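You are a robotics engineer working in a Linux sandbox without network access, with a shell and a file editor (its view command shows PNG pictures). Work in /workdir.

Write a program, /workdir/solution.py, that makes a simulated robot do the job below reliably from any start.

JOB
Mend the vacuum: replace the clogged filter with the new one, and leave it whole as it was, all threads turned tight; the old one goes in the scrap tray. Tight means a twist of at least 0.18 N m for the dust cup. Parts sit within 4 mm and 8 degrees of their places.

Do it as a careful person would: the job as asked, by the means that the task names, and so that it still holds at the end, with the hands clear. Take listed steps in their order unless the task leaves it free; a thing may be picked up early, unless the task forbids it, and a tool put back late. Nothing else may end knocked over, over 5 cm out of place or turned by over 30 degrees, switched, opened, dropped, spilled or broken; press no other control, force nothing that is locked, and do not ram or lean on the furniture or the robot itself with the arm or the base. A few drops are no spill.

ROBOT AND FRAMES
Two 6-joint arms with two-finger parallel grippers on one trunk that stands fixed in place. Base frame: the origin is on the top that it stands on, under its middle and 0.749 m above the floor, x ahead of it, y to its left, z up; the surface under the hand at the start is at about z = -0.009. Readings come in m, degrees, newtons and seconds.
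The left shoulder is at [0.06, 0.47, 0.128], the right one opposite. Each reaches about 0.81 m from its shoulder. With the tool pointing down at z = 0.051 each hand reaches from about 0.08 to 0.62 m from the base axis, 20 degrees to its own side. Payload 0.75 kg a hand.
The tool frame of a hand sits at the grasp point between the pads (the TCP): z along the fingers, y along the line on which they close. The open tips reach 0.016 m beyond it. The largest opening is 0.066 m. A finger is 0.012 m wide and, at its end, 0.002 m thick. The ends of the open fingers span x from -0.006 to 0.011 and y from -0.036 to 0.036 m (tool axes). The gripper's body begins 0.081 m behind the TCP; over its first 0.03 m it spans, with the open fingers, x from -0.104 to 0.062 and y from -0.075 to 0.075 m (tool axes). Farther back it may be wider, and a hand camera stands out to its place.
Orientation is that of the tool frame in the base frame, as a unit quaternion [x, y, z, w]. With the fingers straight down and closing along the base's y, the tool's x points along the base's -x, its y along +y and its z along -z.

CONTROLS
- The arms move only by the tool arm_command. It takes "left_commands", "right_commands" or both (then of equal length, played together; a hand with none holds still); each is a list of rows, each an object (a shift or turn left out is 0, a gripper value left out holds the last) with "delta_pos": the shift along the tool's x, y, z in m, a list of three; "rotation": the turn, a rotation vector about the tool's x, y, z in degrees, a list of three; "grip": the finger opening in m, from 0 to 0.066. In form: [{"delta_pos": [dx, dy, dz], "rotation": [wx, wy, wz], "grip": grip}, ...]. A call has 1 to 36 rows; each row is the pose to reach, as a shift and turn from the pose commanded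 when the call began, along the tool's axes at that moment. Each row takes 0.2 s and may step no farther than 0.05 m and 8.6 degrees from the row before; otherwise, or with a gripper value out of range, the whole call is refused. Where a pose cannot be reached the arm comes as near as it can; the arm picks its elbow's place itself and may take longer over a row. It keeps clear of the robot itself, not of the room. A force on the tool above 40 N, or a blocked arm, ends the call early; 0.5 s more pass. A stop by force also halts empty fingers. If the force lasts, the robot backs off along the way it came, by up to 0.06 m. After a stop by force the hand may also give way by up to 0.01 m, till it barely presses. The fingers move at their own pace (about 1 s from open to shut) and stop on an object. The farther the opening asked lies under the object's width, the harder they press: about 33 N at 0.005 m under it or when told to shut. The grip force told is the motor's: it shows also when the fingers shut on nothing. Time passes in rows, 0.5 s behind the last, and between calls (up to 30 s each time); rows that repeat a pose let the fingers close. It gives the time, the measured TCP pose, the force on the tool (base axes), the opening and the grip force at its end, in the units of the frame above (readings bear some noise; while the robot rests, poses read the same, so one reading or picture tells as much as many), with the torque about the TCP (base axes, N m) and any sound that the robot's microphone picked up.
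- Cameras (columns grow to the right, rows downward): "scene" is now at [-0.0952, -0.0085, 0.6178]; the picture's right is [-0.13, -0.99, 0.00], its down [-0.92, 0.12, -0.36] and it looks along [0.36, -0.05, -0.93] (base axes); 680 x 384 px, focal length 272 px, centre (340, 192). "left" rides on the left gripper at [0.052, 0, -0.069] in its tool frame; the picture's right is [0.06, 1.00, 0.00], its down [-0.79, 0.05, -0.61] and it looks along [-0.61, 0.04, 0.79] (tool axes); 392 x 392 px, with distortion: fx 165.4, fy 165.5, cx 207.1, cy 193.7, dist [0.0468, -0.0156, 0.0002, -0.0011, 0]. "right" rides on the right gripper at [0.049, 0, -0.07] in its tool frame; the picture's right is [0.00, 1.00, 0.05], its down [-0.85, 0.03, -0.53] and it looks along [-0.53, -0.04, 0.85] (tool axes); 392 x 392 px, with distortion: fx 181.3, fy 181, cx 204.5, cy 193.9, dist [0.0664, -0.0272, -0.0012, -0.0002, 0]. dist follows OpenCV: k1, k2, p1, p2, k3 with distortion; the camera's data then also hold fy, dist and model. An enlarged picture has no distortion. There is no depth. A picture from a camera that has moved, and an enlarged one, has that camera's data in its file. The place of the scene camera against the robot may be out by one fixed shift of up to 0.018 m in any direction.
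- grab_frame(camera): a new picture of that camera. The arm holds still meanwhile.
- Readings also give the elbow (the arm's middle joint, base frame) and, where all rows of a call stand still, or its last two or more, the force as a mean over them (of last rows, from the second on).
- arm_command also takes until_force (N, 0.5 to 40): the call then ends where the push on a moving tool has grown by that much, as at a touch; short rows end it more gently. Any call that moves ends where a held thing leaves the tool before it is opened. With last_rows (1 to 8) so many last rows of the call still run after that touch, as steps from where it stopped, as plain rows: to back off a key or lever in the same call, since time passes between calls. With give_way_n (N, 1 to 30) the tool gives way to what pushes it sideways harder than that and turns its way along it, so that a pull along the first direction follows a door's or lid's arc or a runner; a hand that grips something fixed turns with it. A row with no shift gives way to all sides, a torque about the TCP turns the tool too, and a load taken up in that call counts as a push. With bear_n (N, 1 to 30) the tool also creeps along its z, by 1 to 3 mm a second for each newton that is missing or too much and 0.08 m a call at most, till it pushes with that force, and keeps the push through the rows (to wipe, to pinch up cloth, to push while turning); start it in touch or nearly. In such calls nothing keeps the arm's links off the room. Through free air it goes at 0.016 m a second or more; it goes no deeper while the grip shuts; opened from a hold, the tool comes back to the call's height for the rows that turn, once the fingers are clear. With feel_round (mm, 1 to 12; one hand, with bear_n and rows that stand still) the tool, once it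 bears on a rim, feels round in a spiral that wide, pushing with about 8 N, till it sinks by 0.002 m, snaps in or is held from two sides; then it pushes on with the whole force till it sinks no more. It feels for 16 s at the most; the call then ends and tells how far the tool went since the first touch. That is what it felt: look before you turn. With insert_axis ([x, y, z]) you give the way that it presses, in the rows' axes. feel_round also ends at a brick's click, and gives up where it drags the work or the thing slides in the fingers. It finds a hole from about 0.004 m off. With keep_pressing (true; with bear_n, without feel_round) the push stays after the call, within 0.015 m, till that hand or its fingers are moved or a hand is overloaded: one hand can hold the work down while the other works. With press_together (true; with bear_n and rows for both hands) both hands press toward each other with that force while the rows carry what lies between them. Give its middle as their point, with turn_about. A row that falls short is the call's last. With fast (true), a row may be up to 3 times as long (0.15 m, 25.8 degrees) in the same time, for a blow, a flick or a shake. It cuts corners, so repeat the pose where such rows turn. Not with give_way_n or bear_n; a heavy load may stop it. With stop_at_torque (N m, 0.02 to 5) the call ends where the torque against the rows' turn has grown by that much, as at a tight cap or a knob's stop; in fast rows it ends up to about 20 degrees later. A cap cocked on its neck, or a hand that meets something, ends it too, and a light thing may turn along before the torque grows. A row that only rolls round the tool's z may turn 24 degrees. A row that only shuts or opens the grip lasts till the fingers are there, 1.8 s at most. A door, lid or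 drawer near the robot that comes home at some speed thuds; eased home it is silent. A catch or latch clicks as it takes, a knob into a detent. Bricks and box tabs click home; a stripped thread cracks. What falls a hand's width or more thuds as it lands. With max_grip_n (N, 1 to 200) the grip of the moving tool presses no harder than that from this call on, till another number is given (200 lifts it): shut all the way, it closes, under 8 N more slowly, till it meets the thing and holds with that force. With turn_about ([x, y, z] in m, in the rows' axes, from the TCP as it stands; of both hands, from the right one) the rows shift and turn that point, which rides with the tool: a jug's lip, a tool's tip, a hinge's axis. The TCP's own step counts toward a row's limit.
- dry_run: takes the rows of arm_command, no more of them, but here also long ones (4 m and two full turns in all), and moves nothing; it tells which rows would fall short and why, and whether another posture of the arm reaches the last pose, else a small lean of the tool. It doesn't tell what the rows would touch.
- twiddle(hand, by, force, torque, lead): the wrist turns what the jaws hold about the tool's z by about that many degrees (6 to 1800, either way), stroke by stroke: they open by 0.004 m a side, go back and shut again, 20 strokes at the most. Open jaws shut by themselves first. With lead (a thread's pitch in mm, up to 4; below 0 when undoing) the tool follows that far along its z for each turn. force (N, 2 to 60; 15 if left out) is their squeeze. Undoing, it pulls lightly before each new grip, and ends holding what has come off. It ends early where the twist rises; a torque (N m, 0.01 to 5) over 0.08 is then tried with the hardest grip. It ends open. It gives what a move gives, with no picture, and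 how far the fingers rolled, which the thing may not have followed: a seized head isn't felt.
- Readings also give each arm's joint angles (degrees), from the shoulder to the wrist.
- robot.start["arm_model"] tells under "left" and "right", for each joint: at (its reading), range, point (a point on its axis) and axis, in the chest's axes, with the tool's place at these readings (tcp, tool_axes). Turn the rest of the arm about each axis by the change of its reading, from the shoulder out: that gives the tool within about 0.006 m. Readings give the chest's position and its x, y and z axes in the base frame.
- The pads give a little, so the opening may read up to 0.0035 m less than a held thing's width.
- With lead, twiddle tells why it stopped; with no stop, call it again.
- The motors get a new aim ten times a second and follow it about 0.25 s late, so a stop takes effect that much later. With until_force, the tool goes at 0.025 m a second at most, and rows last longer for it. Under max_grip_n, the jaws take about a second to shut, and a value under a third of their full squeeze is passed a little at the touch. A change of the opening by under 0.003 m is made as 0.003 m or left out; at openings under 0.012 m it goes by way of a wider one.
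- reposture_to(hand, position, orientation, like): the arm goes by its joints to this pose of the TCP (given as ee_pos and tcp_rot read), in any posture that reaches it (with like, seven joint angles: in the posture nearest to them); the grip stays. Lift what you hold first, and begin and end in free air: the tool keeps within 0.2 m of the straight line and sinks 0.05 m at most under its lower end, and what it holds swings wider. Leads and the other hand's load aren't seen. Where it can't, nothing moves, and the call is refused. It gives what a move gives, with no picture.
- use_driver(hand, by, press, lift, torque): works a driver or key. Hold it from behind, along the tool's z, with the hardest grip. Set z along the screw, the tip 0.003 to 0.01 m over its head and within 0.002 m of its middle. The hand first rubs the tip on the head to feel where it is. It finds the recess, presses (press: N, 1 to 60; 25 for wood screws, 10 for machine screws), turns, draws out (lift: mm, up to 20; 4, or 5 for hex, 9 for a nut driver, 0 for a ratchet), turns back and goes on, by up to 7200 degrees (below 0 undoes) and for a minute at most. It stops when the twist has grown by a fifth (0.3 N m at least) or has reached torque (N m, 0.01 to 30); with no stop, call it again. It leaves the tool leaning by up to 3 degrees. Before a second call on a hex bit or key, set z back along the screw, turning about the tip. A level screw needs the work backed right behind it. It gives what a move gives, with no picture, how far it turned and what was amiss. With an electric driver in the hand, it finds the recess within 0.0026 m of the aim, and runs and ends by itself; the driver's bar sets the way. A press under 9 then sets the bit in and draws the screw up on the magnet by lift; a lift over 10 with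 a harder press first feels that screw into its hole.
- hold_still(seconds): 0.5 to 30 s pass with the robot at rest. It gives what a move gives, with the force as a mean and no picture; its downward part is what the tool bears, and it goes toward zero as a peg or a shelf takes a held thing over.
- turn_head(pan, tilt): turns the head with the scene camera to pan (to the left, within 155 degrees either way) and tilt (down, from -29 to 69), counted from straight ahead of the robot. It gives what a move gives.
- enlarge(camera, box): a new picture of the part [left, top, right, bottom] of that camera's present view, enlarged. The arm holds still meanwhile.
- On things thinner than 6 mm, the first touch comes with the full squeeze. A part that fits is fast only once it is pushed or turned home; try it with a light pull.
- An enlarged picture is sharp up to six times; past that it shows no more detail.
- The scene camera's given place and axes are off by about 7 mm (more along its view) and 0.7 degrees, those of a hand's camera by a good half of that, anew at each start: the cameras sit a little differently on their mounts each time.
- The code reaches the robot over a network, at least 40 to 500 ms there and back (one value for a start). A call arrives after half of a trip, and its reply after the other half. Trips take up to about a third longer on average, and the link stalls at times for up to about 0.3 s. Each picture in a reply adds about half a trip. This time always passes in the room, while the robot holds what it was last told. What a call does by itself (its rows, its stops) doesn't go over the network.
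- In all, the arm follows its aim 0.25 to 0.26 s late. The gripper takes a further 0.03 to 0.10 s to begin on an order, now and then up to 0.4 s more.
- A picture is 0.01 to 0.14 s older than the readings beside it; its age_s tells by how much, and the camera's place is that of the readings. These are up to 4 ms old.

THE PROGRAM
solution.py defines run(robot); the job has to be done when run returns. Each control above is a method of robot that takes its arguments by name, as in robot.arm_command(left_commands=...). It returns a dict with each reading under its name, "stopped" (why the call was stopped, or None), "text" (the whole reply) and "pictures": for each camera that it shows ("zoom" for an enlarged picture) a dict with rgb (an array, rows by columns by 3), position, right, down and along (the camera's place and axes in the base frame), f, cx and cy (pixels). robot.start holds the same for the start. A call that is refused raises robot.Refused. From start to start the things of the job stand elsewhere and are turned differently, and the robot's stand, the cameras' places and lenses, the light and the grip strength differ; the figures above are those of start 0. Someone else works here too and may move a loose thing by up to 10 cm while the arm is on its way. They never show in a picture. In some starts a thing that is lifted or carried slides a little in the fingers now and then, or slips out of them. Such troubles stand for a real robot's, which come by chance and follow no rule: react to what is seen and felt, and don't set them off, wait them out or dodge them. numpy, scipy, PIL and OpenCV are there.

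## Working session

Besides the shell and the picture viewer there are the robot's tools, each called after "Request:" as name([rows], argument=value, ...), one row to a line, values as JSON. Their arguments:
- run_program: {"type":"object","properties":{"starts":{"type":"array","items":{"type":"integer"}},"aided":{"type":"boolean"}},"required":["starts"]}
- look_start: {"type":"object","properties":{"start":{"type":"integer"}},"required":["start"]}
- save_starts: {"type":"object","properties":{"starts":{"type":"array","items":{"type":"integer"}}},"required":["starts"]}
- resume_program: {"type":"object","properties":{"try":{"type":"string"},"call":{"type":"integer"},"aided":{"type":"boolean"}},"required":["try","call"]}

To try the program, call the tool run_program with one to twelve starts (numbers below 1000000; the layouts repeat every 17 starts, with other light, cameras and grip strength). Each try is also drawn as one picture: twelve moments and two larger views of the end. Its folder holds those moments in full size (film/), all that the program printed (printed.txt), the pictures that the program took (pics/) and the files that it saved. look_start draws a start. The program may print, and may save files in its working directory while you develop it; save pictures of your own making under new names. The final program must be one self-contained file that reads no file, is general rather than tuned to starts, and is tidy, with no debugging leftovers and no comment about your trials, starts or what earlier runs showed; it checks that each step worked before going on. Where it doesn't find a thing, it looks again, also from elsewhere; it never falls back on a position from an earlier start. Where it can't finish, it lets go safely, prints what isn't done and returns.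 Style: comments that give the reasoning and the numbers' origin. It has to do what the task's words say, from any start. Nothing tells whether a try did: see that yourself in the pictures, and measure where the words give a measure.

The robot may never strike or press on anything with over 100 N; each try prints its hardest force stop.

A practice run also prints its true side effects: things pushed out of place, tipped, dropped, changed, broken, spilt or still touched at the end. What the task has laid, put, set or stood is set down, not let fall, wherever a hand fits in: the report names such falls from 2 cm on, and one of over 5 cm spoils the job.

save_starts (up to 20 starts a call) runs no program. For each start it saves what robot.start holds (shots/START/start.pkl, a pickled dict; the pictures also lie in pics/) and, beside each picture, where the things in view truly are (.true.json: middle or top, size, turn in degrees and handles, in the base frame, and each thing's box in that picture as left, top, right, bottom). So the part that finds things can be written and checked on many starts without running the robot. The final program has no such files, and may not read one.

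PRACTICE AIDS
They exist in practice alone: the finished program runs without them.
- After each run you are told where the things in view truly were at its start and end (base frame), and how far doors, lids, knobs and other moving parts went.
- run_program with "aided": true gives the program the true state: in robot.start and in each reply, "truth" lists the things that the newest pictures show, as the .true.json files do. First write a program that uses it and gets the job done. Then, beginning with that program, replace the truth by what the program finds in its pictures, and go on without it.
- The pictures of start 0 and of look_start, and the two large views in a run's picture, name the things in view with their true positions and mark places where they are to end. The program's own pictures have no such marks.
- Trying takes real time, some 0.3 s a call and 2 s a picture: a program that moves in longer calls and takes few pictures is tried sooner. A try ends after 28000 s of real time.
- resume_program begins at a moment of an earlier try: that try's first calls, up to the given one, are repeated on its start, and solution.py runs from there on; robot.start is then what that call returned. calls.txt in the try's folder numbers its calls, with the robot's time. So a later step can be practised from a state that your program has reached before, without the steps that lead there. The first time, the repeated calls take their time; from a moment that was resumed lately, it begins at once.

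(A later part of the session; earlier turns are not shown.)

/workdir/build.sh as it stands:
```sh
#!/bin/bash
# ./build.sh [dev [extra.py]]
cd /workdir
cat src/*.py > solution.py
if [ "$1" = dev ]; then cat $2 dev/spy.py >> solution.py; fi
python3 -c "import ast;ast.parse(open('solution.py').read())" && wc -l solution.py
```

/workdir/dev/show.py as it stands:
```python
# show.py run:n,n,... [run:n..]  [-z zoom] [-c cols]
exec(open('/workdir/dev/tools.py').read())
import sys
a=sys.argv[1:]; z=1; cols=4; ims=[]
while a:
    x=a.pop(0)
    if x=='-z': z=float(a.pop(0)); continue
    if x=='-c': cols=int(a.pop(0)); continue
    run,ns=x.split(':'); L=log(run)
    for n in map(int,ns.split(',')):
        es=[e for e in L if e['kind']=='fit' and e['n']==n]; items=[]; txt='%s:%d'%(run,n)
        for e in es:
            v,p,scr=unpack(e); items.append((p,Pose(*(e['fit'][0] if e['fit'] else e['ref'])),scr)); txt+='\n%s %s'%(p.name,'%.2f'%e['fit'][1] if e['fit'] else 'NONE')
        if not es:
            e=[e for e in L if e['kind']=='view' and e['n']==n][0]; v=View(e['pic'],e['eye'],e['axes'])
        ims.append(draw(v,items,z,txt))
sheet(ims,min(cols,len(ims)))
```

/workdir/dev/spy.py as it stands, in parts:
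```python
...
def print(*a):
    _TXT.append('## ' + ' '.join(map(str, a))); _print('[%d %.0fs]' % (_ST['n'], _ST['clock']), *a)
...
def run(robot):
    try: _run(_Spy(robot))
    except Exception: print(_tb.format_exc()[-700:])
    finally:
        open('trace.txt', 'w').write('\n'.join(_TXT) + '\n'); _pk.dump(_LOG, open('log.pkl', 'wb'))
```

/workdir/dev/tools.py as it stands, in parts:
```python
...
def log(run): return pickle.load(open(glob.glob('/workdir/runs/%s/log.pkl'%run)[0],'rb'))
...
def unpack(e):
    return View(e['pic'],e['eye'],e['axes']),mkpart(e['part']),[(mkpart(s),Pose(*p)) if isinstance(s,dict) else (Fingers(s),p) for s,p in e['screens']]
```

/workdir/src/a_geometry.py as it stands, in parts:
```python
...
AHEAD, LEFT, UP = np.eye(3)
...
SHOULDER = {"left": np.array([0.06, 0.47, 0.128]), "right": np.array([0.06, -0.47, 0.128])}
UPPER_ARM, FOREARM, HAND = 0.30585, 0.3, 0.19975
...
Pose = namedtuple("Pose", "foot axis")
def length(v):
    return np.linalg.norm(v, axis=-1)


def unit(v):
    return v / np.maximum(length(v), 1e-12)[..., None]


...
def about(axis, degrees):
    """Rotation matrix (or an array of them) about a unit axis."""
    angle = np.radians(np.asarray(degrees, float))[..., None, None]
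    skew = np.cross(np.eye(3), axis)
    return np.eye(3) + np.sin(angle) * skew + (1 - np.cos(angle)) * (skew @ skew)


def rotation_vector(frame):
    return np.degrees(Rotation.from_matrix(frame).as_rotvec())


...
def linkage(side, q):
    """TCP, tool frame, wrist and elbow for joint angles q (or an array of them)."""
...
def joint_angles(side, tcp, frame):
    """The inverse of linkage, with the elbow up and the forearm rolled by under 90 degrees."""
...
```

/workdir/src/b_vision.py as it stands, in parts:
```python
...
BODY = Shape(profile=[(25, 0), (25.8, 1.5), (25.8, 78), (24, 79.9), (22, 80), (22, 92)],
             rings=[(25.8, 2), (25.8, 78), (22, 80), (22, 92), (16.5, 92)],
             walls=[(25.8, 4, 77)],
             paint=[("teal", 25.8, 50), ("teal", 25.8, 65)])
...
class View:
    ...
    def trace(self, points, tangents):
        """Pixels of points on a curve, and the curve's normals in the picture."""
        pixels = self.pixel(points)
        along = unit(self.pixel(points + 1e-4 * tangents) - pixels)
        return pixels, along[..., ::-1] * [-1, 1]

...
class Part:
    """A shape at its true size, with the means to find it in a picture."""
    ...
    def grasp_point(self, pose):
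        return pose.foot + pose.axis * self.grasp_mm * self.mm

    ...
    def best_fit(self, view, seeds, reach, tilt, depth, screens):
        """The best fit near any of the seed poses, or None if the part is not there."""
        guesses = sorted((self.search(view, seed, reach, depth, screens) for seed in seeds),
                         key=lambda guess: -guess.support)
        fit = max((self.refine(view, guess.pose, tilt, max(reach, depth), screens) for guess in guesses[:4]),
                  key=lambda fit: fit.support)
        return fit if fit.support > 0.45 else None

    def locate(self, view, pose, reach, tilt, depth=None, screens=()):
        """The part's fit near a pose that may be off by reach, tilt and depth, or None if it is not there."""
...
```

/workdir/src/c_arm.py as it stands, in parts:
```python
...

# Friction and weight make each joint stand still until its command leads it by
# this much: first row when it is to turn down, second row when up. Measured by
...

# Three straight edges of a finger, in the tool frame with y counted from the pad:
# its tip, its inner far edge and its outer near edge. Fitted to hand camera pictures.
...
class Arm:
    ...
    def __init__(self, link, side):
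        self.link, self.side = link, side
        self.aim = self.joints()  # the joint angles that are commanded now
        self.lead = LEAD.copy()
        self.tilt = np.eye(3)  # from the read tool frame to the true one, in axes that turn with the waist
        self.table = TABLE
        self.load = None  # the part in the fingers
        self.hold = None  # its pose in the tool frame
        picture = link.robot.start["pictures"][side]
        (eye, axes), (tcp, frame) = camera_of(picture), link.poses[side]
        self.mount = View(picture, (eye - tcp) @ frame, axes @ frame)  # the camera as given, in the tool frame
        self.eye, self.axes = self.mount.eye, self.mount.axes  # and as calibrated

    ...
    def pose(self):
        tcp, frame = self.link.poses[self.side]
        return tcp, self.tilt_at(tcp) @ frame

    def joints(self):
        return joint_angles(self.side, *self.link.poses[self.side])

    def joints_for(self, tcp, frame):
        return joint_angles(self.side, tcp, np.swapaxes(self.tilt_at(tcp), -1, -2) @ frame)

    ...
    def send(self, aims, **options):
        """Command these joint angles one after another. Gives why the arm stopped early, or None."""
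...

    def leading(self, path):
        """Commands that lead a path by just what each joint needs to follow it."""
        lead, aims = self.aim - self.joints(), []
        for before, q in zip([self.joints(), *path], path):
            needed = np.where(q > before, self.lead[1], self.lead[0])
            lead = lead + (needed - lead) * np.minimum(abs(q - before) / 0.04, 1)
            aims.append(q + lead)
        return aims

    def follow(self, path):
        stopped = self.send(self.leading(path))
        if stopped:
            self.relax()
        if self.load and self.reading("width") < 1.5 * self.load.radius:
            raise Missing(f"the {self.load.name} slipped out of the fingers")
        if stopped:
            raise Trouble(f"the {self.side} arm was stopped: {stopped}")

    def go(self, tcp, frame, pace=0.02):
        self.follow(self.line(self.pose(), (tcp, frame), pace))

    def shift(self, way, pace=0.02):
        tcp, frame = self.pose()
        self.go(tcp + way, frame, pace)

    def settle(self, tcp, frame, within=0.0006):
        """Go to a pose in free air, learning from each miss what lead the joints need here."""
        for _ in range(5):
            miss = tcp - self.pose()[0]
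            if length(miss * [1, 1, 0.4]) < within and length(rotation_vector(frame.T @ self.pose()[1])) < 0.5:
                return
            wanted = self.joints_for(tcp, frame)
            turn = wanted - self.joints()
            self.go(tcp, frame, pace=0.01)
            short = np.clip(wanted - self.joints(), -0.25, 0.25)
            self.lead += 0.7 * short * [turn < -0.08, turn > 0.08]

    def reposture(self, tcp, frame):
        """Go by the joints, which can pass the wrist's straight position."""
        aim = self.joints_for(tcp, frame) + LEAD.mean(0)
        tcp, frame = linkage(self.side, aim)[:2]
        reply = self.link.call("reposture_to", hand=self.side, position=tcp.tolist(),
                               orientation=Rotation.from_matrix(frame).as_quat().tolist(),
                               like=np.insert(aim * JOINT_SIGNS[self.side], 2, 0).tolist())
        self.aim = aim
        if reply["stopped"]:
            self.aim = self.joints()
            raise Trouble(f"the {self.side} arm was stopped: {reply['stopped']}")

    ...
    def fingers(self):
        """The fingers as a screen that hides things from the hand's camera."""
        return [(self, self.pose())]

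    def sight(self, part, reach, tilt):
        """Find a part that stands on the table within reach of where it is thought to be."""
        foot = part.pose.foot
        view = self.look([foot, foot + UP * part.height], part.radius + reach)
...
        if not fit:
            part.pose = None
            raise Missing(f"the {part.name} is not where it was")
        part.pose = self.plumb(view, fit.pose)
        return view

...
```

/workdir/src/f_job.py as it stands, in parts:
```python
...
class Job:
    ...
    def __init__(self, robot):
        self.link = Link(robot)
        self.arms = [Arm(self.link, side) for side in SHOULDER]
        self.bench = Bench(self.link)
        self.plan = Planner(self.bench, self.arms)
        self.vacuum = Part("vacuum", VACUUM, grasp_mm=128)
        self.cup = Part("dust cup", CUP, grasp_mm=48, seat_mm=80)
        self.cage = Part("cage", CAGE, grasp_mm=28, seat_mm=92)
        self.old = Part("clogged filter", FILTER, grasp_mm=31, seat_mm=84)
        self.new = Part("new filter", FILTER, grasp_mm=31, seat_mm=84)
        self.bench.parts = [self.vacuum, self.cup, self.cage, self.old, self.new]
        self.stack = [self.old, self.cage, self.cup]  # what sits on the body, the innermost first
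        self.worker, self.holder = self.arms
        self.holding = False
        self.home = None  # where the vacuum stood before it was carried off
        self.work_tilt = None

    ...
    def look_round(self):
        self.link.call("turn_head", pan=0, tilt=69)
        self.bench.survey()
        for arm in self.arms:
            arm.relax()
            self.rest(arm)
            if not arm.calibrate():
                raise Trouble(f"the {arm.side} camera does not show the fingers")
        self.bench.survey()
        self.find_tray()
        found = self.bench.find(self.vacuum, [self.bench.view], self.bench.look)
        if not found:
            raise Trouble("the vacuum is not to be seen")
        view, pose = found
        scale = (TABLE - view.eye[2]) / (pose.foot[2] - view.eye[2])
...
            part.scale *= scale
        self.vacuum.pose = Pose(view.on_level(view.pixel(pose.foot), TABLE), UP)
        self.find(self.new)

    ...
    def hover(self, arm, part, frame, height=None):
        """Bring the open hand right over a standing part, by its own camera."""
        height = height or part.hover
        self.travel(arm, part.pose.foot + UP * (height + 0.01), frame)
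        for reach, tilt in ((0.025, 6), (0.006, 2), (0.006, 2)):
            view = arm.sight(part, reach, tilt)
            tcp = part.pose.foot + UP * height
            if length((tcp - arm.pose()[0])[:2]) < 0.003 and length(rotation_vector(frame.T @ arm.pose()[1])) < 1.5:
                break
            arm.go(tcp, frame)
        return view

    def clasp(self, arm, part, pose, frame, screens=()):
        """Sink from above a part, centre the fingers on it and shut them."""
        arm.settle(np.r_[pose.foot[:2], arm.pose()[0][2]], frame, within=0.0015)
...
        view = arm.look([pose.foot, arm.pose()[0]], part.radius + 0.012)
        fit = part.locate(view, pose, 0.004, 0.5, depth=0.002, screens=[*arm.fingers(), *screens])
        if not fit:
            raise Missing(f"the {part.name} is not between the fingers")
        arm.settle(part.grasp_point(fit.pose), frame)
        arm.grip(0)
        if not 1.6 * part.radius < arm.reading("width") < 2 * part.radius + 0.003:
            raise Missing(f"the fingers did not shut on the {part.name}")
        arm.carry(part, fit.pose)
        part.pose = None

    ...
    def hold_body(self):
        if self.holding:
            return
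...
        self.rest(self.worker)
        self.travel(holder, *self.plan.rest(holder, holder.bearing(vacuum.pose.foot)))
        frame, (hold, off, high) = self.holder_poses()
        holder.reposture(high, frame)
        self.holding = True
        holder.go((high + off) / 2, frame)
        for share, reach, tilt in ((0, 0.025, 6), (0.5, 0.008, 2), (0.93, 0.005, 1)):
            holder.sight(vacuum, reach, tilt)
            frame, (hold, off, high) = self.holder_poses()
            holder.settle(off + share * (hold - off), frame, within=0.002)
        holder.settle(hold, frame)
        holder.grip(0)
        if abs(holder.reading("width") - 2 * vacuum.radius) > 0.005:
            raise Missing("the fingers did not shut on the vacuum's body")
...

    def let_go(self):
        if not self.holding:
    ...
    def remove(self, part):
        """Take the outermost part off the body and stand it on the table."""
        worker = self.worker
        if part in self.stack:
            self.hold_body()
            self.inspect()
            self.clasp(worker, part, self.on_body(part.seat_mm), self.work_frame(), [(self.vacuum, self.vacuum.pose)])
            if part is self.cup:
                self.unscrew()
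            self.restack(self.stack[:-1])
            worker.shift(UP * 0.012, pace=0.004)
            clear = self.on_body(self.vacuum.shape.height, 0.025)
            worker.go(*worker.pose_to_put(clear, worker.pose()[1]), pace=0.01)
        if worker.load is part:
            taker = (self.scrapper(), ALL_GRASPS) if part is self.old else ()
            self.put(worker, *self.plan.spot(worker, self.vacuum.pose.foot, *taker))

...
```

View /tmp/a.png

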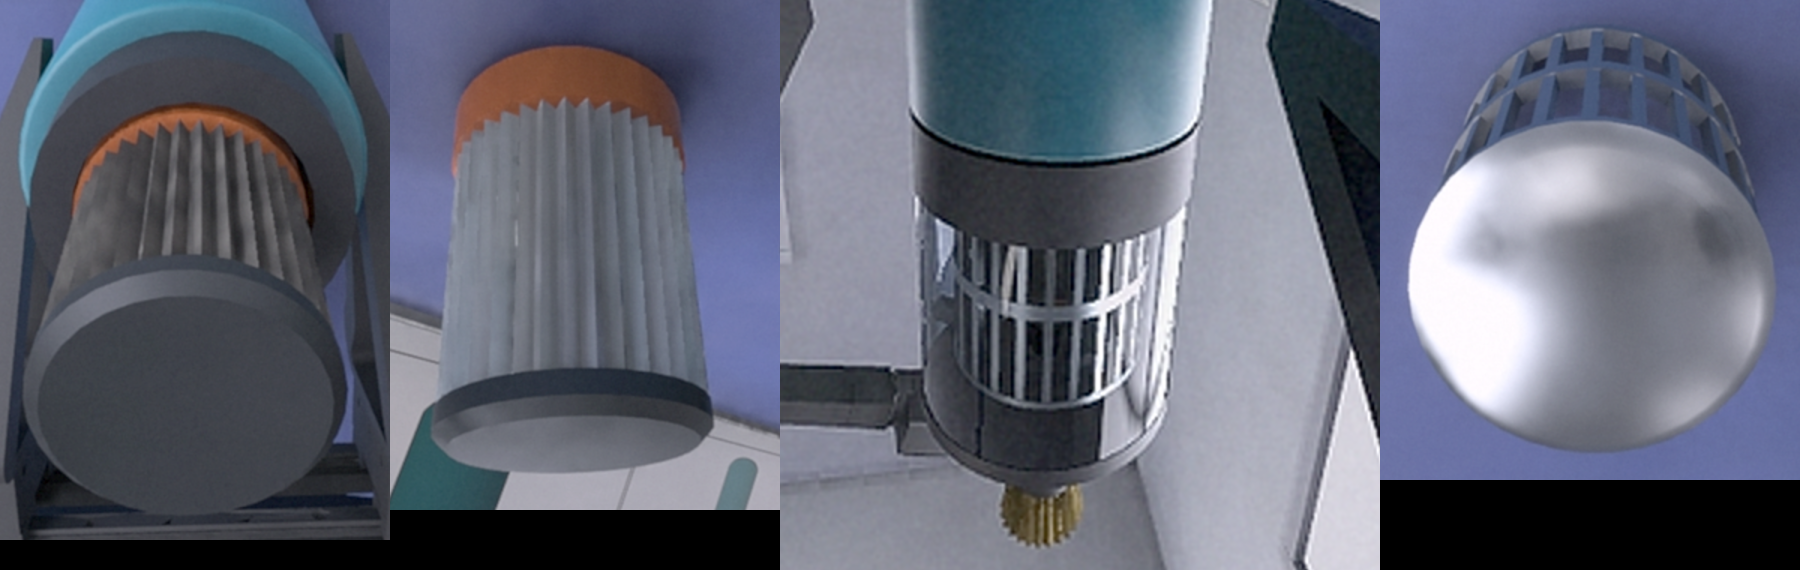

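```bash
cd /workdir && python3 - <<'EOF'
p='src/c_arm.py'; s=open(p).read()
old=s[s.index('# Friction and weight make'):s.index('# Three straight edges')]
new='''# Friction makes each joint stand still until its command leads it by this much:
# first row when it is to turn down, second row when up. At the shoulder the lead
# grows with the weight's lever. Measured by moving the joints to and fro.
LEAD = np.array([[-0.14, 0, -0.85, -0.2, -0.25, -0.15], [0.14, 0, 0.05, 0.2, 0.2, 0.15]])
LEAD_PER_METRE = np.array([[0, -5.1, 0, 0, 0, 0], [0, -0.3, 0, 0, 0, 0]])

'''
s=s.replace(old,new).replace("        self.lead = LEAD.copy()\n","")
old=s[s.index('    def leading(self'):s.index('    def follow(self')]
new='''    def leads(self, q):
        tcp, _, wrist, _ = linkage(self.side, q)
        return LEAD + LEAD_PER_METRE * length((0.75 * wrist + 0.25 * tcp - SHOULDER[self.side])[:2])

    def leading(self, path):
        """Commands that lead a path by just what each joint needs to follow it."""
        lead, aims = self.aim - self.joints(), []
        for before, q in zip([self.joints(), *path], path):
            down, up = self.leads(q)
            lead = lead + (np.where(q > before, up, down) - lead) * np.minimum(abs(q - before) / 0.06, 1)
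            aims.append(q + lead)
        return aims + aims[-1:]

'''
s=s.replace(old,new)
old=s[s.index('    def settle(self'):s.index('    def reposture(self')]
new='''    def settle(self, tcp, frame, within=0.001):
        """Go to a pose in free air, then swing the wrist, which sticks least, to take out the miss."""
        for _ in range(2):
            if length(tcp - self.pose()[0]) > 0.0025 or length(rotation_vector(frame.T @ self.pose()[1])) > 1:
                self.go(tcp, frame, pace=0.012)
        for _ in range(6):
            along = self.pose()[1][:, 2]
            needed = np.degrees(np.cross(along, tcp - self.pose()[0]) / HAND)
            if length(needed) < np.degrees(within / HAND):
                return
            _, aimed, wrist, _ = linkage(self.side, self.aim)
            aimed = about(unit(needed), min(length(needed) + 0.05, 0.8)) @ aimed
            self.send([joint_angles(self.side, wrist + HAND * aimed[:, 2], aimed)] * 2)

'''
s=s.replace(old,new)
s=s.replace('''        aim = self.joints_for(tcp, frame) + LEAD.mean(0)
''','''        aim = self.joints_for(tcp, frame)
        aim += self.leads(aim).mean(0)
''')
s=s.replace('''        fit = part.locate(view, part.pose, reach, tilt, screens=self.fingers())
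        if not fit:
''','''        fit = part.locate(view, part.pose, reach, tilt, screens=self.fingers())
        if not fit or abs(fit.pose.foot[2] - foot[2]) > 0.02:
''')
open(p,'w').write(s)

p='src/f_job.py'; s=open(p).read()
s=s.replace('''        self.cup = Part(''','''        self.body = Part("body", BODY, grasp_mm=62)
        self.cup = Part(''')
s=s.replace("        for part in self.bench.parts:\n            part.scale","        for part in (self.body, *self.bench.parts):\n            part.scale")
s=s.replace("[(self.vacuum, self.vacuum.pose)])","[(self.body, self.vacuum.pose)])")
s=s.replace("((0.025, 6), (0.006, 2)","((0.03, 6), (0.006, 2)").replace("((0, 0.025, 6),","((0, 0.03, 6),")
s=s.replace('''        holder, vacuum = self.holder, self.vacuum
        self.rest''','''        holder, vacuum = self.holder, self.vacuum
        known = vacuum.pose
        self.rest''').replace('''        holder.shift(-UP * 0.001)
''','''        holder.shift(-UP * 0.001)
        vacuum.pose = known
''')
s=s.replace("        arm.go(part.grasp_point(pose) + UP * 0.004, frame, pace=0.012)","        arm.go(part.grasp_point(pose), frame, pace=0.012)")
open(p,'w').write(s)
EOF
cat > dev/refit.py <<'EOF'
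# refit.py glob [where-substring]: run the logged fits again with the present code
exec(open('/workdir/dev/tools.py').read())
import sys
for d in sorted(glob.glob('runs/'+sys.argv[1])):
    for e in log(d[5:]):
        if e['kind']!='fit' or e['fn']!='best_fit' or not eval(sys.argv[2] if len(sys.argv)>2 else '1'): continue
        v,p,scr=unpack(e); t=time.time(); f=p.best_fit(v,[Pose(*x) for x in e['seeds']],screens=scr,**e['args'])
        o=e['fit']; print(d[5:],e['n'],e['where'][-28:],p.name,'was',o and round(o[1],2),'now',f and (round(f.support,2),(f.pose.foot*1000).round(1),np.degrees(f.pose.axis[:2]).round(1)),'moved',o and f and round(length(p.grasp_point(f.pose)-p.grasp_point(Pose(*o[0])))*1000,1),'%.1fs'%(time.time()-t))
EOF
python3 dev/refit.py '013*' 'e["args"]["reach"]>.01'
```

```text
013_start0 17 look_round>find>locate vacuum was 0.8 now (0.77, array([ 74.6, 262.7,  14.6]), array([ 0. , -0.3])) moved 0.1 0.2s
013_start0 22 look_round>find>find>locate new filter was 0.78 now (0.84, array([ 72.7, 138. , -31.6]), array([0.6, 0.5])) moved 0.1 0.1s
013_start0 24 cuum>take>hover>sight>locate vacuum was 0.74 now (0.78, array([102.3, 286.9, -10.4]), array([-2.5, -2.5])) moved 0.2 5.9s
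013_start0 46 tage>take>hover>sight>locate new filter was 0.72 now (0.74, array([ 77.7, 127.3, -12.3]), array([0.2, 0.4])) moved 0.0 1.0s
013_start0 76 emove>hold_body>sight>locate vacuum was 0.74 now (0.75, array([148.5,  99.8, -20.5]), array([-1.2,  2.9])) moved 0.0 2.7s
013_start0 90 e>inspect>hover>sight>locate vacuum was 0.69 now (0.71, array([165.7, 108. , -10. ]), array([-0.9, -0. ])) moved 36.8 5.9s
013_start4 19 look_round>find>locate vacuum was 0.85 now (0.84, array([ 218.7, -107.8,   26.3]), array([ 0.1, -0.3])) moved 0.5 0.1s
013_start4 24 look_round>find>find>locate new filter was 0.83 now (0.83, array([388.8,  36.4, -25.4]), array([ 0.8, -0.3])) moved 0.4 0.1s
013_start4 27 tage>take>hover>sight>locate new filter was 0.8 now (0.8, array([371.6,  44.1,  -5.4]), array([ 0.6, -0.2])) moved 0.1 1.0s
013_start4 56 emove>hold_body>sight>locate vacuum was 0.73 now (0.76, array([ 229.2, -113.1,   -1.5]), array([-2.6, -0.4])) moved 0.0 2.8s
013_start4 74 e>inspect>hover>sight>locate vacuum was 0.74 now (0.72, array([ 238.2, -109. ,   -2.9]), array([-1.6,  0.1])) moved 0.1 5.9s
013_start4 134 e>inspect>hover>sight>locate vacuum was 0.79 now (0.77, array([ 228.8, -109.5,   -4.4]), array([0.7, 0.3])) moved 0.0 2.3s
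013_start4 159 e>inspect>hover>sight>locate vacuum was 0.66 now (0.59, array([ 231.1, -112.1,   -5.2]), array([0.1, 2. ])) moved 3.3 3.6s
013_start7 16 look_round>find>locate vacuum was 0.85 now (0.84, array([  52.7, -207.2,   19.3]), array([-0.7,  0.4])) moved 0.0 0.2s
013_start7 21 look_round>find>find>locate new filter was 0.88 now (0.89, array([ 252.7, -416.6,  -22.7]), array([-0.1,  0.1])) moved 0.1 0.1s
013_start7 23 cuum>take>hover>sight>locate vacuum was 0.78 now (0.81, array([  52.6, -213.3,   -2.9]), array([ 0.4, -0.5])) moved 0.0 6.0s
013_start7 52 emove>hold_body>sight>locate vacuum was 0.73 now (0.74, array([ 178.7, -103.1,   -9.7]), array([-2.1, -1.9])) moved 0.1 3.0s
013_start7 69 e>inspect>hover>sight>locate vacuum was 0.69 now (0.72, array([ 164.8, -107.4,   -2.8]), array([-0.3, -0.1])) moved 38.0 6.1s
```

```bash
cd /workdir && sed -i 's/print(_tb.format_exc()\[-700:\])/print("CRASH", ">".join("%s:%d" % (f.name, f.lineno) for f in _tb.extract_tb(_sys.exc_info()[2])[3:]), repr(_sys.exc_info()[1]))/' dev/spy.py && ./build.sh dev
```

```text
1584 solution.py
```

Request:
run_program(starts=[0,1,2,3,4,7], aided=true)

```text
start 0: the program ran to its end; ended at 309 s after 162 calls; force stops 1, the hardest at 52 N; side effects: kv body is still touched; kv clogged is still touched; picture: runs/015_start0/film.png
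truly, at the start (base frame, m): vacuum body middle [0.078, 0.271, 0.038], turned 139.0 degrees; new filter middle [0.064, 0.133, 0.015], turned -154.0 degrees; steel filter cage middle [0.078, 0.271, 0.108], turned 139.0 degrees; dust cup middle [0.078, 0.271, 0.127], turned -139.0 degrees; clogged filter middle [0.078, 0.271, 0.101], turned 139.0 degrees; scrap tray inside top [0.081, -0.281, -0.005], turned 94.0 degrees; scrap tray middle [0.081, -0.281, 0.005], turned 94.0 degrees
truly, at the end (base frame, m): vacuum body middle [0.16, 0.101, 0.04], turned 138.0 degrees; new filter middle [0.022, 0.154, 0.015], turned 140.0 degrees; steel filter cage middle [0.315, 0.096, 0.013], turned -174.0 degrees; dust cup middle [0.214, 0.213, 0.043], turned 43.0 degrees; clogged filter middle [0.206, 0.065, 0.118], turned 150.0 degrees; scrap tray inside top [0.081, -0.281, -0.005], turned 94.0 degrees; scrap tray middle [0.081, -0.281, 0.005], turned 94.0 degrees; vacuum leaflet middle [-0.205, -0.107, 0.122], turned 108.0 degrees
[162 309s] CRASH remove:1390>put:1271>travel:1214>follow:603 Trouble('the left arm was stopped: stopped in row 7 (left hand): the force on the tool passed its limit at 52 N (the readings are from after the stop) (hand on the other arm); the commanded pose is now the measured one')

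start 1: the program ran to its end; ended at 456 s after 220 calls; force stops 0; side effects: kv body is still touched; kv cup is still touched; picture: runs/015_start1/film.png
truly, at the start (base frame, m): vacuum body middle [0.204, -0.076, 0.048], turned -118.0 degrees; new filter middle [0.153, -0.208, 0.023], turned 69.0 degrees; steel filter cage middle [0.204, -0.076, 0.12], turned -118.0 degrees; dust cup middle [0.204, -0.076, 0.139], turned -118.0 degrees; clogged filter middle [0.204, -0.076, 0.113], turned -118.0 degrees; scrap tray inside top [0.115, 0.217, 0.003], turned -89.0 degrees; vacuum leaflet middle [0.353, 0.049, 0.129], turned -79.0 degrees; scrap tray middle [0.115, 0.217, 0.012], turned -89.0 degrees
truly, at the end (base frame, m): vacuum body middle [0.2, -0.077, 0.048], turned -118.0 degrees; new filter middle [0.2, -0.078, 0.113], turned 131.0 degrees; steel filter cage middle [0.201, -0.077, 0.12], turned -118.0 degrees; dust cup middle [0.203, -0.076, 0.151], turned 16.0 degrees; clogged filter middle [-0.174, -0.082, 0.023], turned -100.0 degrees; scrap tray inside top [0.115, 0.217, 0.003], turned -89.0 degrees; vacuum leaflet middle [0.353, 0.049, 0.129], turned -79.0 degrees; scrap tray middle [0.115, 0.217, 0.012], turned -89.0 degrees
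[157 341s] proud new filter -0.0024876721203289653
[189 401s] proud cage -0.001110820305304877
[220 456s] proud dust cup 0.012776546918360887
[220 456s] CRASH install:1438 Trouble('the dust cup does not go home')

start 2: the program ran to its end; ended at 26 s after 30 calls; force stops 0; side effects: none; picture: runs/015_start2/film.png
truly, at the start (base frame, m): vacuum body middle [0.174, -0.064, 0.04], turned -87.0 degrees; new filter middle [0.072, -0.117, 0.016], turned 15.0 degrees; steel filter cage middle [0.174, -0.064, 0.112], turned -87.0 degrees; dust cup middle [0.174, -0.064, 0.132], turned 39.0 degrees; scrap tray inside top [0.437, 0.265, -0.005], turned -130.0 degrees; vacuum leaflet middle [0.39, -0.083, 0.119], turned -102.0 degrees; scrap tray middle [0.437, 0.265, 0.005], turned -130.0 degrees
truly, at the end (base frame, m): vacuum body middle [0.174, -0.064, 0.04], turned -87.0 degrees; new filter middle [0.072, -0.117, 0.016], turned 15.0 degrees; steel filter cage middle [0.174, -0.064, 0.112], turned -87.0 degrees; dust cup middle [0.174, -0.064, 0.132], turned 39.0 degrees; clogged filter middle [0.174, -0.064, 0.105], turned -87.0 degrees; scrap tray inside top [0.437, 0.265, -0.005], turned -130.0 degrees; vacuum leaflet middle [0.39, -0.083, 0.119], turned -102.0 degrees; scrap tray middle [0.437, 0.265, 0.005], turned -130.0 degrees
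[30 22s] CRASH look_round:1192>find:1207 Trouble('the new filter is not to be seen')

start 3: the program ran to its end; ended at 463 s after 257 calls; force stops 0; side effects: kv body is still touched; kv cup is still touched; picture: runs/015_start3/film.png
truly, at the start (base frame, m): vacuum body middle [0.316, -0.107, 0.041], turned -144.0 degrees; new filter middle [0.491, -0.3, 0.016], turned 160.0 degrees; steel filter cage middle [0.316, -0.107, 0.113], turned -144.0 degrees; dust cup middle [0.316, -0.107, 0.131], turned -144.0 degrees; clogged filter middle [0.316, -0.107, 0.106], turned -144.0 degrees; scrap tray inside top [0.198, 0.318, -0.005], turned -126.0 degrees; vacuum leaflet middle [0.529, 0.063, 0.124], turned -91.0 degrees; scrap tray middle [0.198, 0.318, 0.005], turned -126.0 degrees
truly, at the end (base frame, m): vacuum body middle [0.319, -0.107, 0.041], turned -143.0 degrees; new filter middle [0.32, -0.107, 0.106], turned -119.0 degrees; steel filter cage middle [0.321, -0.106, 0.113], turned -138.0 degrees; dust cup middle [0.324, -0.103, 0.145], turned 103.0 degrees; clogged filter middle [0.102, -0.101, 0.016], turned -173.0 degrees; scrap tray inside top [0.198, 0.318, -0.005], turned -126.0 degrees; vacuum leaflet middle [0.529, 0.063, 0.124], turned -91.0 degrees; scrap tray middle [0.198, 0.318, 0.005], turned -126.0 degrees
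[173 337s] proud new filter -0.002711330694726302
[213 402s] proud cage 0.0029873520539790283
[257 463s] proud dust cup 0.01434946311880285
[257 463s] CRASH install:1438 Trouble('the dust cup does not go home')

start 4: the program ran to its end; ended at 263 s after 113 calls; force stops 0; side effects: kv body is still touched; picture: runs/015_start4/film.png
truly, at the start (base frame, m): vacuum body middle [0.232, -0.108, 0.047], turned -89.0 degrees; new filter middle [0.371, 0.039, 0.023], turned 118.0 degrees; steel filter cage middle [0.232, -0.108, 0.118], turned -89.0 degrees; dust cup middle [0.232, -0.108, 0.137], turned -11.0 degrees; clogged filter middle [0.232, -0.108, 0.111], turned -89.0 degrees; scrap tray inside top [0.301, 0.373, 0.003], turned -76.0 degrees; vacuum leaflet middle [0.524, 0.115, 0.129], turned -80.0 degrees; scrap tray middle [0.301, 0.373, 0.013], turned -76.0 degrees
truly, at the end (base frame, m): vacuum body middle [0.233, -0.109, 0.047], turned -89.0 degrees; new filter middle [0.399, -0.143, 0.023], turned 104.0 degrees; steel filter cage middle [0.233, -0.109, 0.118], turned -89.0 degrees; dust cup middle [0.221, -0.254, 0.026], turned 144.0 degrees; clogged filter middle [0.233, -0.109, 0.111], turned -89.0 degrees; scrap tray inside top [0.301, 0.373, 0.003], turned -76.0 degrees; vacuum leaflet middle [0.524, 0.115, 0.129], turned -80.0 degrees
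[113 262s] CRASH remove:1390>put:1277>sight:741 Missing('the dust cup is not where it was')

start 7: the program ran to its end; ended at 466 s after 260 calls; force stops 0; side effects: kv body is still touched; kv cup is still touched; picture: runs/015_start7/film.png
truly, at the start (base frame, m): vacuum body middle [0.056, -0.216, 0.045], turned -33.0 degrees; new filter middle [0.238, -0.402, 0.022], turned 95.0 degrees; steel filter cage middle [0.056, -0.216, 0.115], turned -33.0 degrees; dust cup middle [0.056, -0.216, 0.133], turned -33.0 degrees; clogged filter middle [0.056, -0.216, 0.108], turned -33.0 degrees; scrap tray inside top [0.221, 0.177, 0.002], turned -128.0 degrees; vacuum leaflet middle [0.439, -0.233, 0.123], turned -100.0 degrees; scrap tray middle [0.221, 0.177, 0.012], turned -128.0 degrees
truly, at the end (base frame, m): vacuum body middle [0.166, -0.111, 0.045], turned -33.0 degrees; new filter middle [0.166, -0.112, 0.108], turned 155.0 degrees; steel filter cage middle [0.167, -0.111, 0.115], turned -34.0 degrees; dust cup middle [0.169, -0.109, 0.145], turned -151.0 degrees; clogged filter middle [-0.136, -0.142, 0.022], turned -11.0 degrees; scrap tray inside top [0.221, 0.177, 0.002], turned -128.0 degrees; vacuum leaflet middle [0.439, -0.233, 0.123], turned -100.0 degrees; scrap tray middle [0.221, 0.177, 0.012], turned -128.0 degrees
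[195 367s] proud new filter -0.002513955836734902
[228 417s] proud cage -0.0005538571161275013
[260 466s] proud dust cup 0.011933859314430348
[260 466s] CRASH install:1438 Trouble('the dust cup does not go home')
```

```bash
cd /workdir && cat > dev/tr.sh <<'EOF'
#!/bin/bash
# tr.sh run from to
awk -v a=$2 -v b=$3 '/^[0-9]/{n=$1} n>=a&&n<=b' /workdir/runs/$1/trace.txt | grep -v -E '(look|enlarged)$' | sed -E 's/ +/ /g; s/\[ /[/g; s/^([0-9]+) [0-9]+s ([a-z_]+>)*([a-z_]+>[a-z_]+)/\1 \3/; s/ [0-9.]+s$//' | cut -c1-${4:-210}
EOF
chmod +x dev/tr.sh; dev/tr.sh 015_start0 150 162; dev/tr.sh 015_start4 98 113; dev/tr.sh 015_start1 200 220;  dev/tr.sh 015_start7 245 260
```

```text
150 hover>travel l [162.8 107. 167.6] F[-2 12 -5] T0.04 w65.9 g0
 fit vacuum: q0.60 foot [163.4 111. -13.6] d [1.5 3.2 -1.2] ax [-0.7 -2. ]
152 hover>go l [161.3 103.7 155.7] F[-1 11 -3] T0.0 w65.9 g0
 fit vacuum: q0.53 foot [161.9 104.4 -12.5] d [0.7 -0.3 1.1] ax [-0.3 0.5]
154 clasp>settle l [161.3 105.5 155.8] F[-1 9 -3] T-0.05 w65.9 g0
155 clasp>go l [161. 105.8 106. ] F[0 -2 6] T-0.01 w65.9 g0
 fit clogged filter: q0.59 foot [162. 105.7 74.2] d [0.9 -0.2 -0.2] ax [-0. 0.1]
157 clasp>grip l [161.1 105.6 105.3] F[2 -6 11] T0.06 w30.5 g33
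158 shift>go l [161.2 104.9 117.9] F[-1 0 -8] T-0.03 w30.5 g33 {clogged filter [152 101 114] t0 y139.0}
159 remove>go l [161. 105.5 139.1] F[1 -2 -6] T-0.02 w30.5 g33 {clogged filter [152 102 135] t0 y139.0}
 fit clogged filter: q0.58 foot [160.2 105. 107.4] d [-1.7 -0.5 -0.6] ax [1. 0.9]
161 put>travel l [214.9 67.2 121.7] F[6 -15 1] T0.05 w30.5 g33 !! stopped in row 7 (left hand): the force on the tool passed its limit at 52 N (the readings are from after the stop) (hand on the other arm); the
162 relax>reposture l [213.5 67.9 122.8] F[-3 8 -4] T-0.03 w30.5 g32 {clogged filter [205 65 118] t3 y150.0}
## CRASH remove:1390>put:1271>travel:1214>follow:603 Trouble('the left arm was stopped: stopped in row 7 (left hand): the force on the tool passed its limit at 52 N (the readings are from after the stop) (hand 
98 shift>go r [233.5 -108. 151.7] F[1 1 -8] T0.01 w51.6 g33 {dust cup [232 -108 157] t1 y178.0}
99 remove>go r [232.7 -108.5 213.4] F[0 1 -8] T0.02 w52.5 g33 {dust cup [230 -109 199] t2 y178.0}
 fit dust cup: q0.77 foot [232.8 -108.4 142.3] d [-0.5 -0.2 -20.9] ax [-1.5 0.6]
102 put>travel r [239.3 -243. 87.7] F[0 1 6] T0.01 w51.9 g34 {dust cup [242 -239 79] t41 y70.0}
 fit dust cup: NONE
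104 put>go r [239.8 -242.9 75.5] F[0 1 6] T-0.05 w51.9 g33 {dust cup [242 -239 66] t41 y70.0}
105 press_down>go r [239.3 -242.6 73. ] F[1 0 6] T-0.06 w51.9 g33 {dust cup [242 -239 64] t41 y70.0}
106 put>press_down r [239. -242.4 71.6] F[1 0 6] T-0.02 w51.9 g33 {dust cup [241 -238 62] t41 y70.0}
107 put>press_down r [239.5 -241.8 68.9] F[2 1 6] T0.0 w51.9 g32 {dust cup [242 -238 60] t41 y70.0}
108 put>press_down r [238.8 -242.6 66.3] F[1 1 8] T0.01 w51.9 g33 {dust cup [241 -239 57] t41 y70.0}
109 put>press_down r [238.9 -242.5 66.2] F[1 -1 17] T-0.08 w51.9 g33
110 release>grip r [239. -242.4 66.2] F[-2 -2 -1] T-0.05 w65.8 g0 {dust cup [220 -263 28] t95 y162.0}
111 release>go r [238.3 -241.5 135.6] F[0 2 -8] T0.01 w65.8 g0 {dust cup [221 -254 26] t90 y144.0}
 fit dust cup: NONE
## CRASH remove:1390>put:1277>sight:741 Missing('the dust cup is not where it was')
200 clasp>go r [37.5 -142.7 52.3] F[-1 1 6] T0.01 w65.8 g0
 fit dust cup: q0.67 foot [39.5 -141.3 -0.1] d [2. 1. 0.1] ax [-0.1 0.2]
202 settle>go r [38.8 -140.8 53. ] F[0 -11 -1] T0.03 w65.8 g0
203 clasp>grip r [38.8 -140.7 53. ] F[-1 -11 0] T-0.03 w54.5 g21
204 shift>go r [38.7 -140.5 71.8] F[-1 2 -8] T-0.04 w54.5 g20 {dust cup [43 -140 72] t0 y7.0}
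 fit dust cup: q0.67 foot [39.8 -139.4 19. ] d [-0.9 -0.1 0.3] ax [-1.5 -1.6]
207 install>travel r [197.7 -75.4 221.9] F[-7 -12 -7] T-0.07 w54.5 g20 {dust cup [202 -75 222] t1 y15.0}
 fit dust cup: q0.66 foot [197.7 -75.4 169. ] d [0.1 0.1 0. ] ax [-0. -0.2]
 fit vacuum: q0.58 foot [198.4 -75.9 -1.2] d [0.7 0.2 0. ] ax [-0. -0.]
209 settle>go r [199.2 -75.7 203.5] F[0 2 5] T0.0 w54.5 g21 {dust cup [203 -76 204] t1 y15.0}
 fit dust cup: q0.59 foot [198.5 -74.6 150.5] d [-0.7 1.1 -0. ] ax [0.4 -1.3]
 fit vacuum: q0.53 foot [198. -75.8 -1.1] d [-0.4 0.1 0.1] ax [-0. -0.]
211 settle>go r [199.6 -76.9 155.6] F[0 1 5] T-0.02 w54.5 g20 {dust cup [204 -77 156] t2 y16.0}
212 install>settle r [198.2 -76. 154.8] F[1 0 4] T0.06 w54.5 g21 {dust cup [202 -76 155] t2 y16.0}
 fit dust cup: q0.62 foot [198.8 -76.8 102.1] d [0.7 -1. 0.4] ax [-0.3 0.7]
 fit vacuum: q0.63 foot [198.5 -75.1 -1. ] d [0.5 0.7 0.1] ax [-0. -0.]
215 install>settle r [198.2 -74.3 154.4] F[2 2 5] T0.04 w54.5 g21
216 install>settle r [197.9 -75.1 152.5] F[1 3 5] T0.06 w54.5 g20
217 install>settle r [197.9 -74.9 152.5] F[1 2 4] T0.01 w54.5 g21
218 install>settle r [198.5 -75.2 152.8] F[0 -1 2] T0.0 w54.5 g21
219 press_down>go r [199. -75.1 150.7] F[0 1 9] T-0.03 w54.5 g21 {dust cup [203 -76 151] t2 y16.0}
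220 install>press_down r [199. -75.1 150.7] F[2 5 13] T0.03 w54.5 g21
## proud dust cup 0.012776546918360887
## CRASH install:1438 Trouble('the dust cup does not go home')
 fit dust cup: q0.58 foot [166.3 -109.4 163. ] d [0.3 -0.2 0.4] ax [0.1 0.2]
 fit vacuum: q0.69 foot [166.9 -109.9 -4.1] d [0.5 -0.4 -0.1] ax [0. -0.]
246 settle>go r [166.4 -109.4 197.2] F[0 1 3] T0.0 w51.5 g25 {dust cup [168 -110 199] t1 y-150.0}
247 settle>go r [167.9 -111.2 196. ] F[3 12 5] T-0.01 w51.5 g25 {dust cup [169 -112 198] t1 y-151.0}
 fit dust cup: q0.59 foot [168.8 -109.8 144.9] d [1. 0.3 -0.3] ax [-0.4 -0.3]
 fit vacuum: q0.66 foot [166.7 -110. -4. ] d [-0.2 -0.1 0.1] ax [-0. -0.]
250 settle>go r [165.7 -111.1 147.7] F[1 2 6] T-0.02 w51.5 g25 {dust cup [167 -112 150] t1 y-150.0}
251 install>settle r [165.7 -111.1 147.7] F[1 1 6] T-0.01 w51.5 g25
252 install>settle r [167.2 -111.8 147.2] F[1 1 5] T0.02 w51.5 g25
 fit dust cup: q0.60 foot [167.5 -111.3 96.7] d [-0.2 -0.8 0.4] ax [-0.4 0.4]
 fit vacuum: q0.52 foot [166.8 -109.8 -3.9] d [0.1 0.2 0.1] ax [-0. 0.]
254 settle>go r [165.7 -110.1 144.3] F[0 2 6] T0.01 w51.5 g25 {dust cup [167 -111 146] t1 y-150.0}
255 install>settle r [167.5 -111. 143.8] F[0 0 3] T-0.01 w51.5 g24 {dust cup [169 -112 146] t0 y-150.0}
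256 install>settle r [167.5 -111.2 143.4] F[2 4 7] T0.0 w51.5 g25
257 install>settle r [167.5 -111.2 143.4] F[1 5 7] T0.01 w51.5 g25
258 install>settle r [166.7 -110.6 143.5] F[1 2 6] T0.04 w51.5 g25
259 press_down>go r [167.1 -109.9 143.2] F[2 4 11] T0.07 w51.5 g25
260 install>press_down r [167.5 -109.3 142. ] F[6 8 16] T0.06 w51.5 g25
## proud dust cup 0.011933859314430348
## CRASH install:1438 Trouble('the dust cup does not go home')
```

```bash
cd /workdir && python3 - <<'EOF'
exec(open('/workdir/dev/tools.py').read())
for r,a in (('015_start1',200),('015_start7',240),('015_start3',235),('015_start4',98),('015_start2',20)): print(r,sorted({e['n'] for e in log(r) if e['kind']=='fit' and e['n']>a}))
EOF
python3 dev/show.py -z 1.6 -c 3 015_start1:208,214 015_start4:103 015_start7:253 015_start0:160 015_start4:113
```

```text
015_start1 [201, 206, 208, 210, 214]
015_start7 [242, 245, 249, 253]
015_start3 [237, 241, 250]
015_start4 [101, 103, 113]
015_start2 [22]
```

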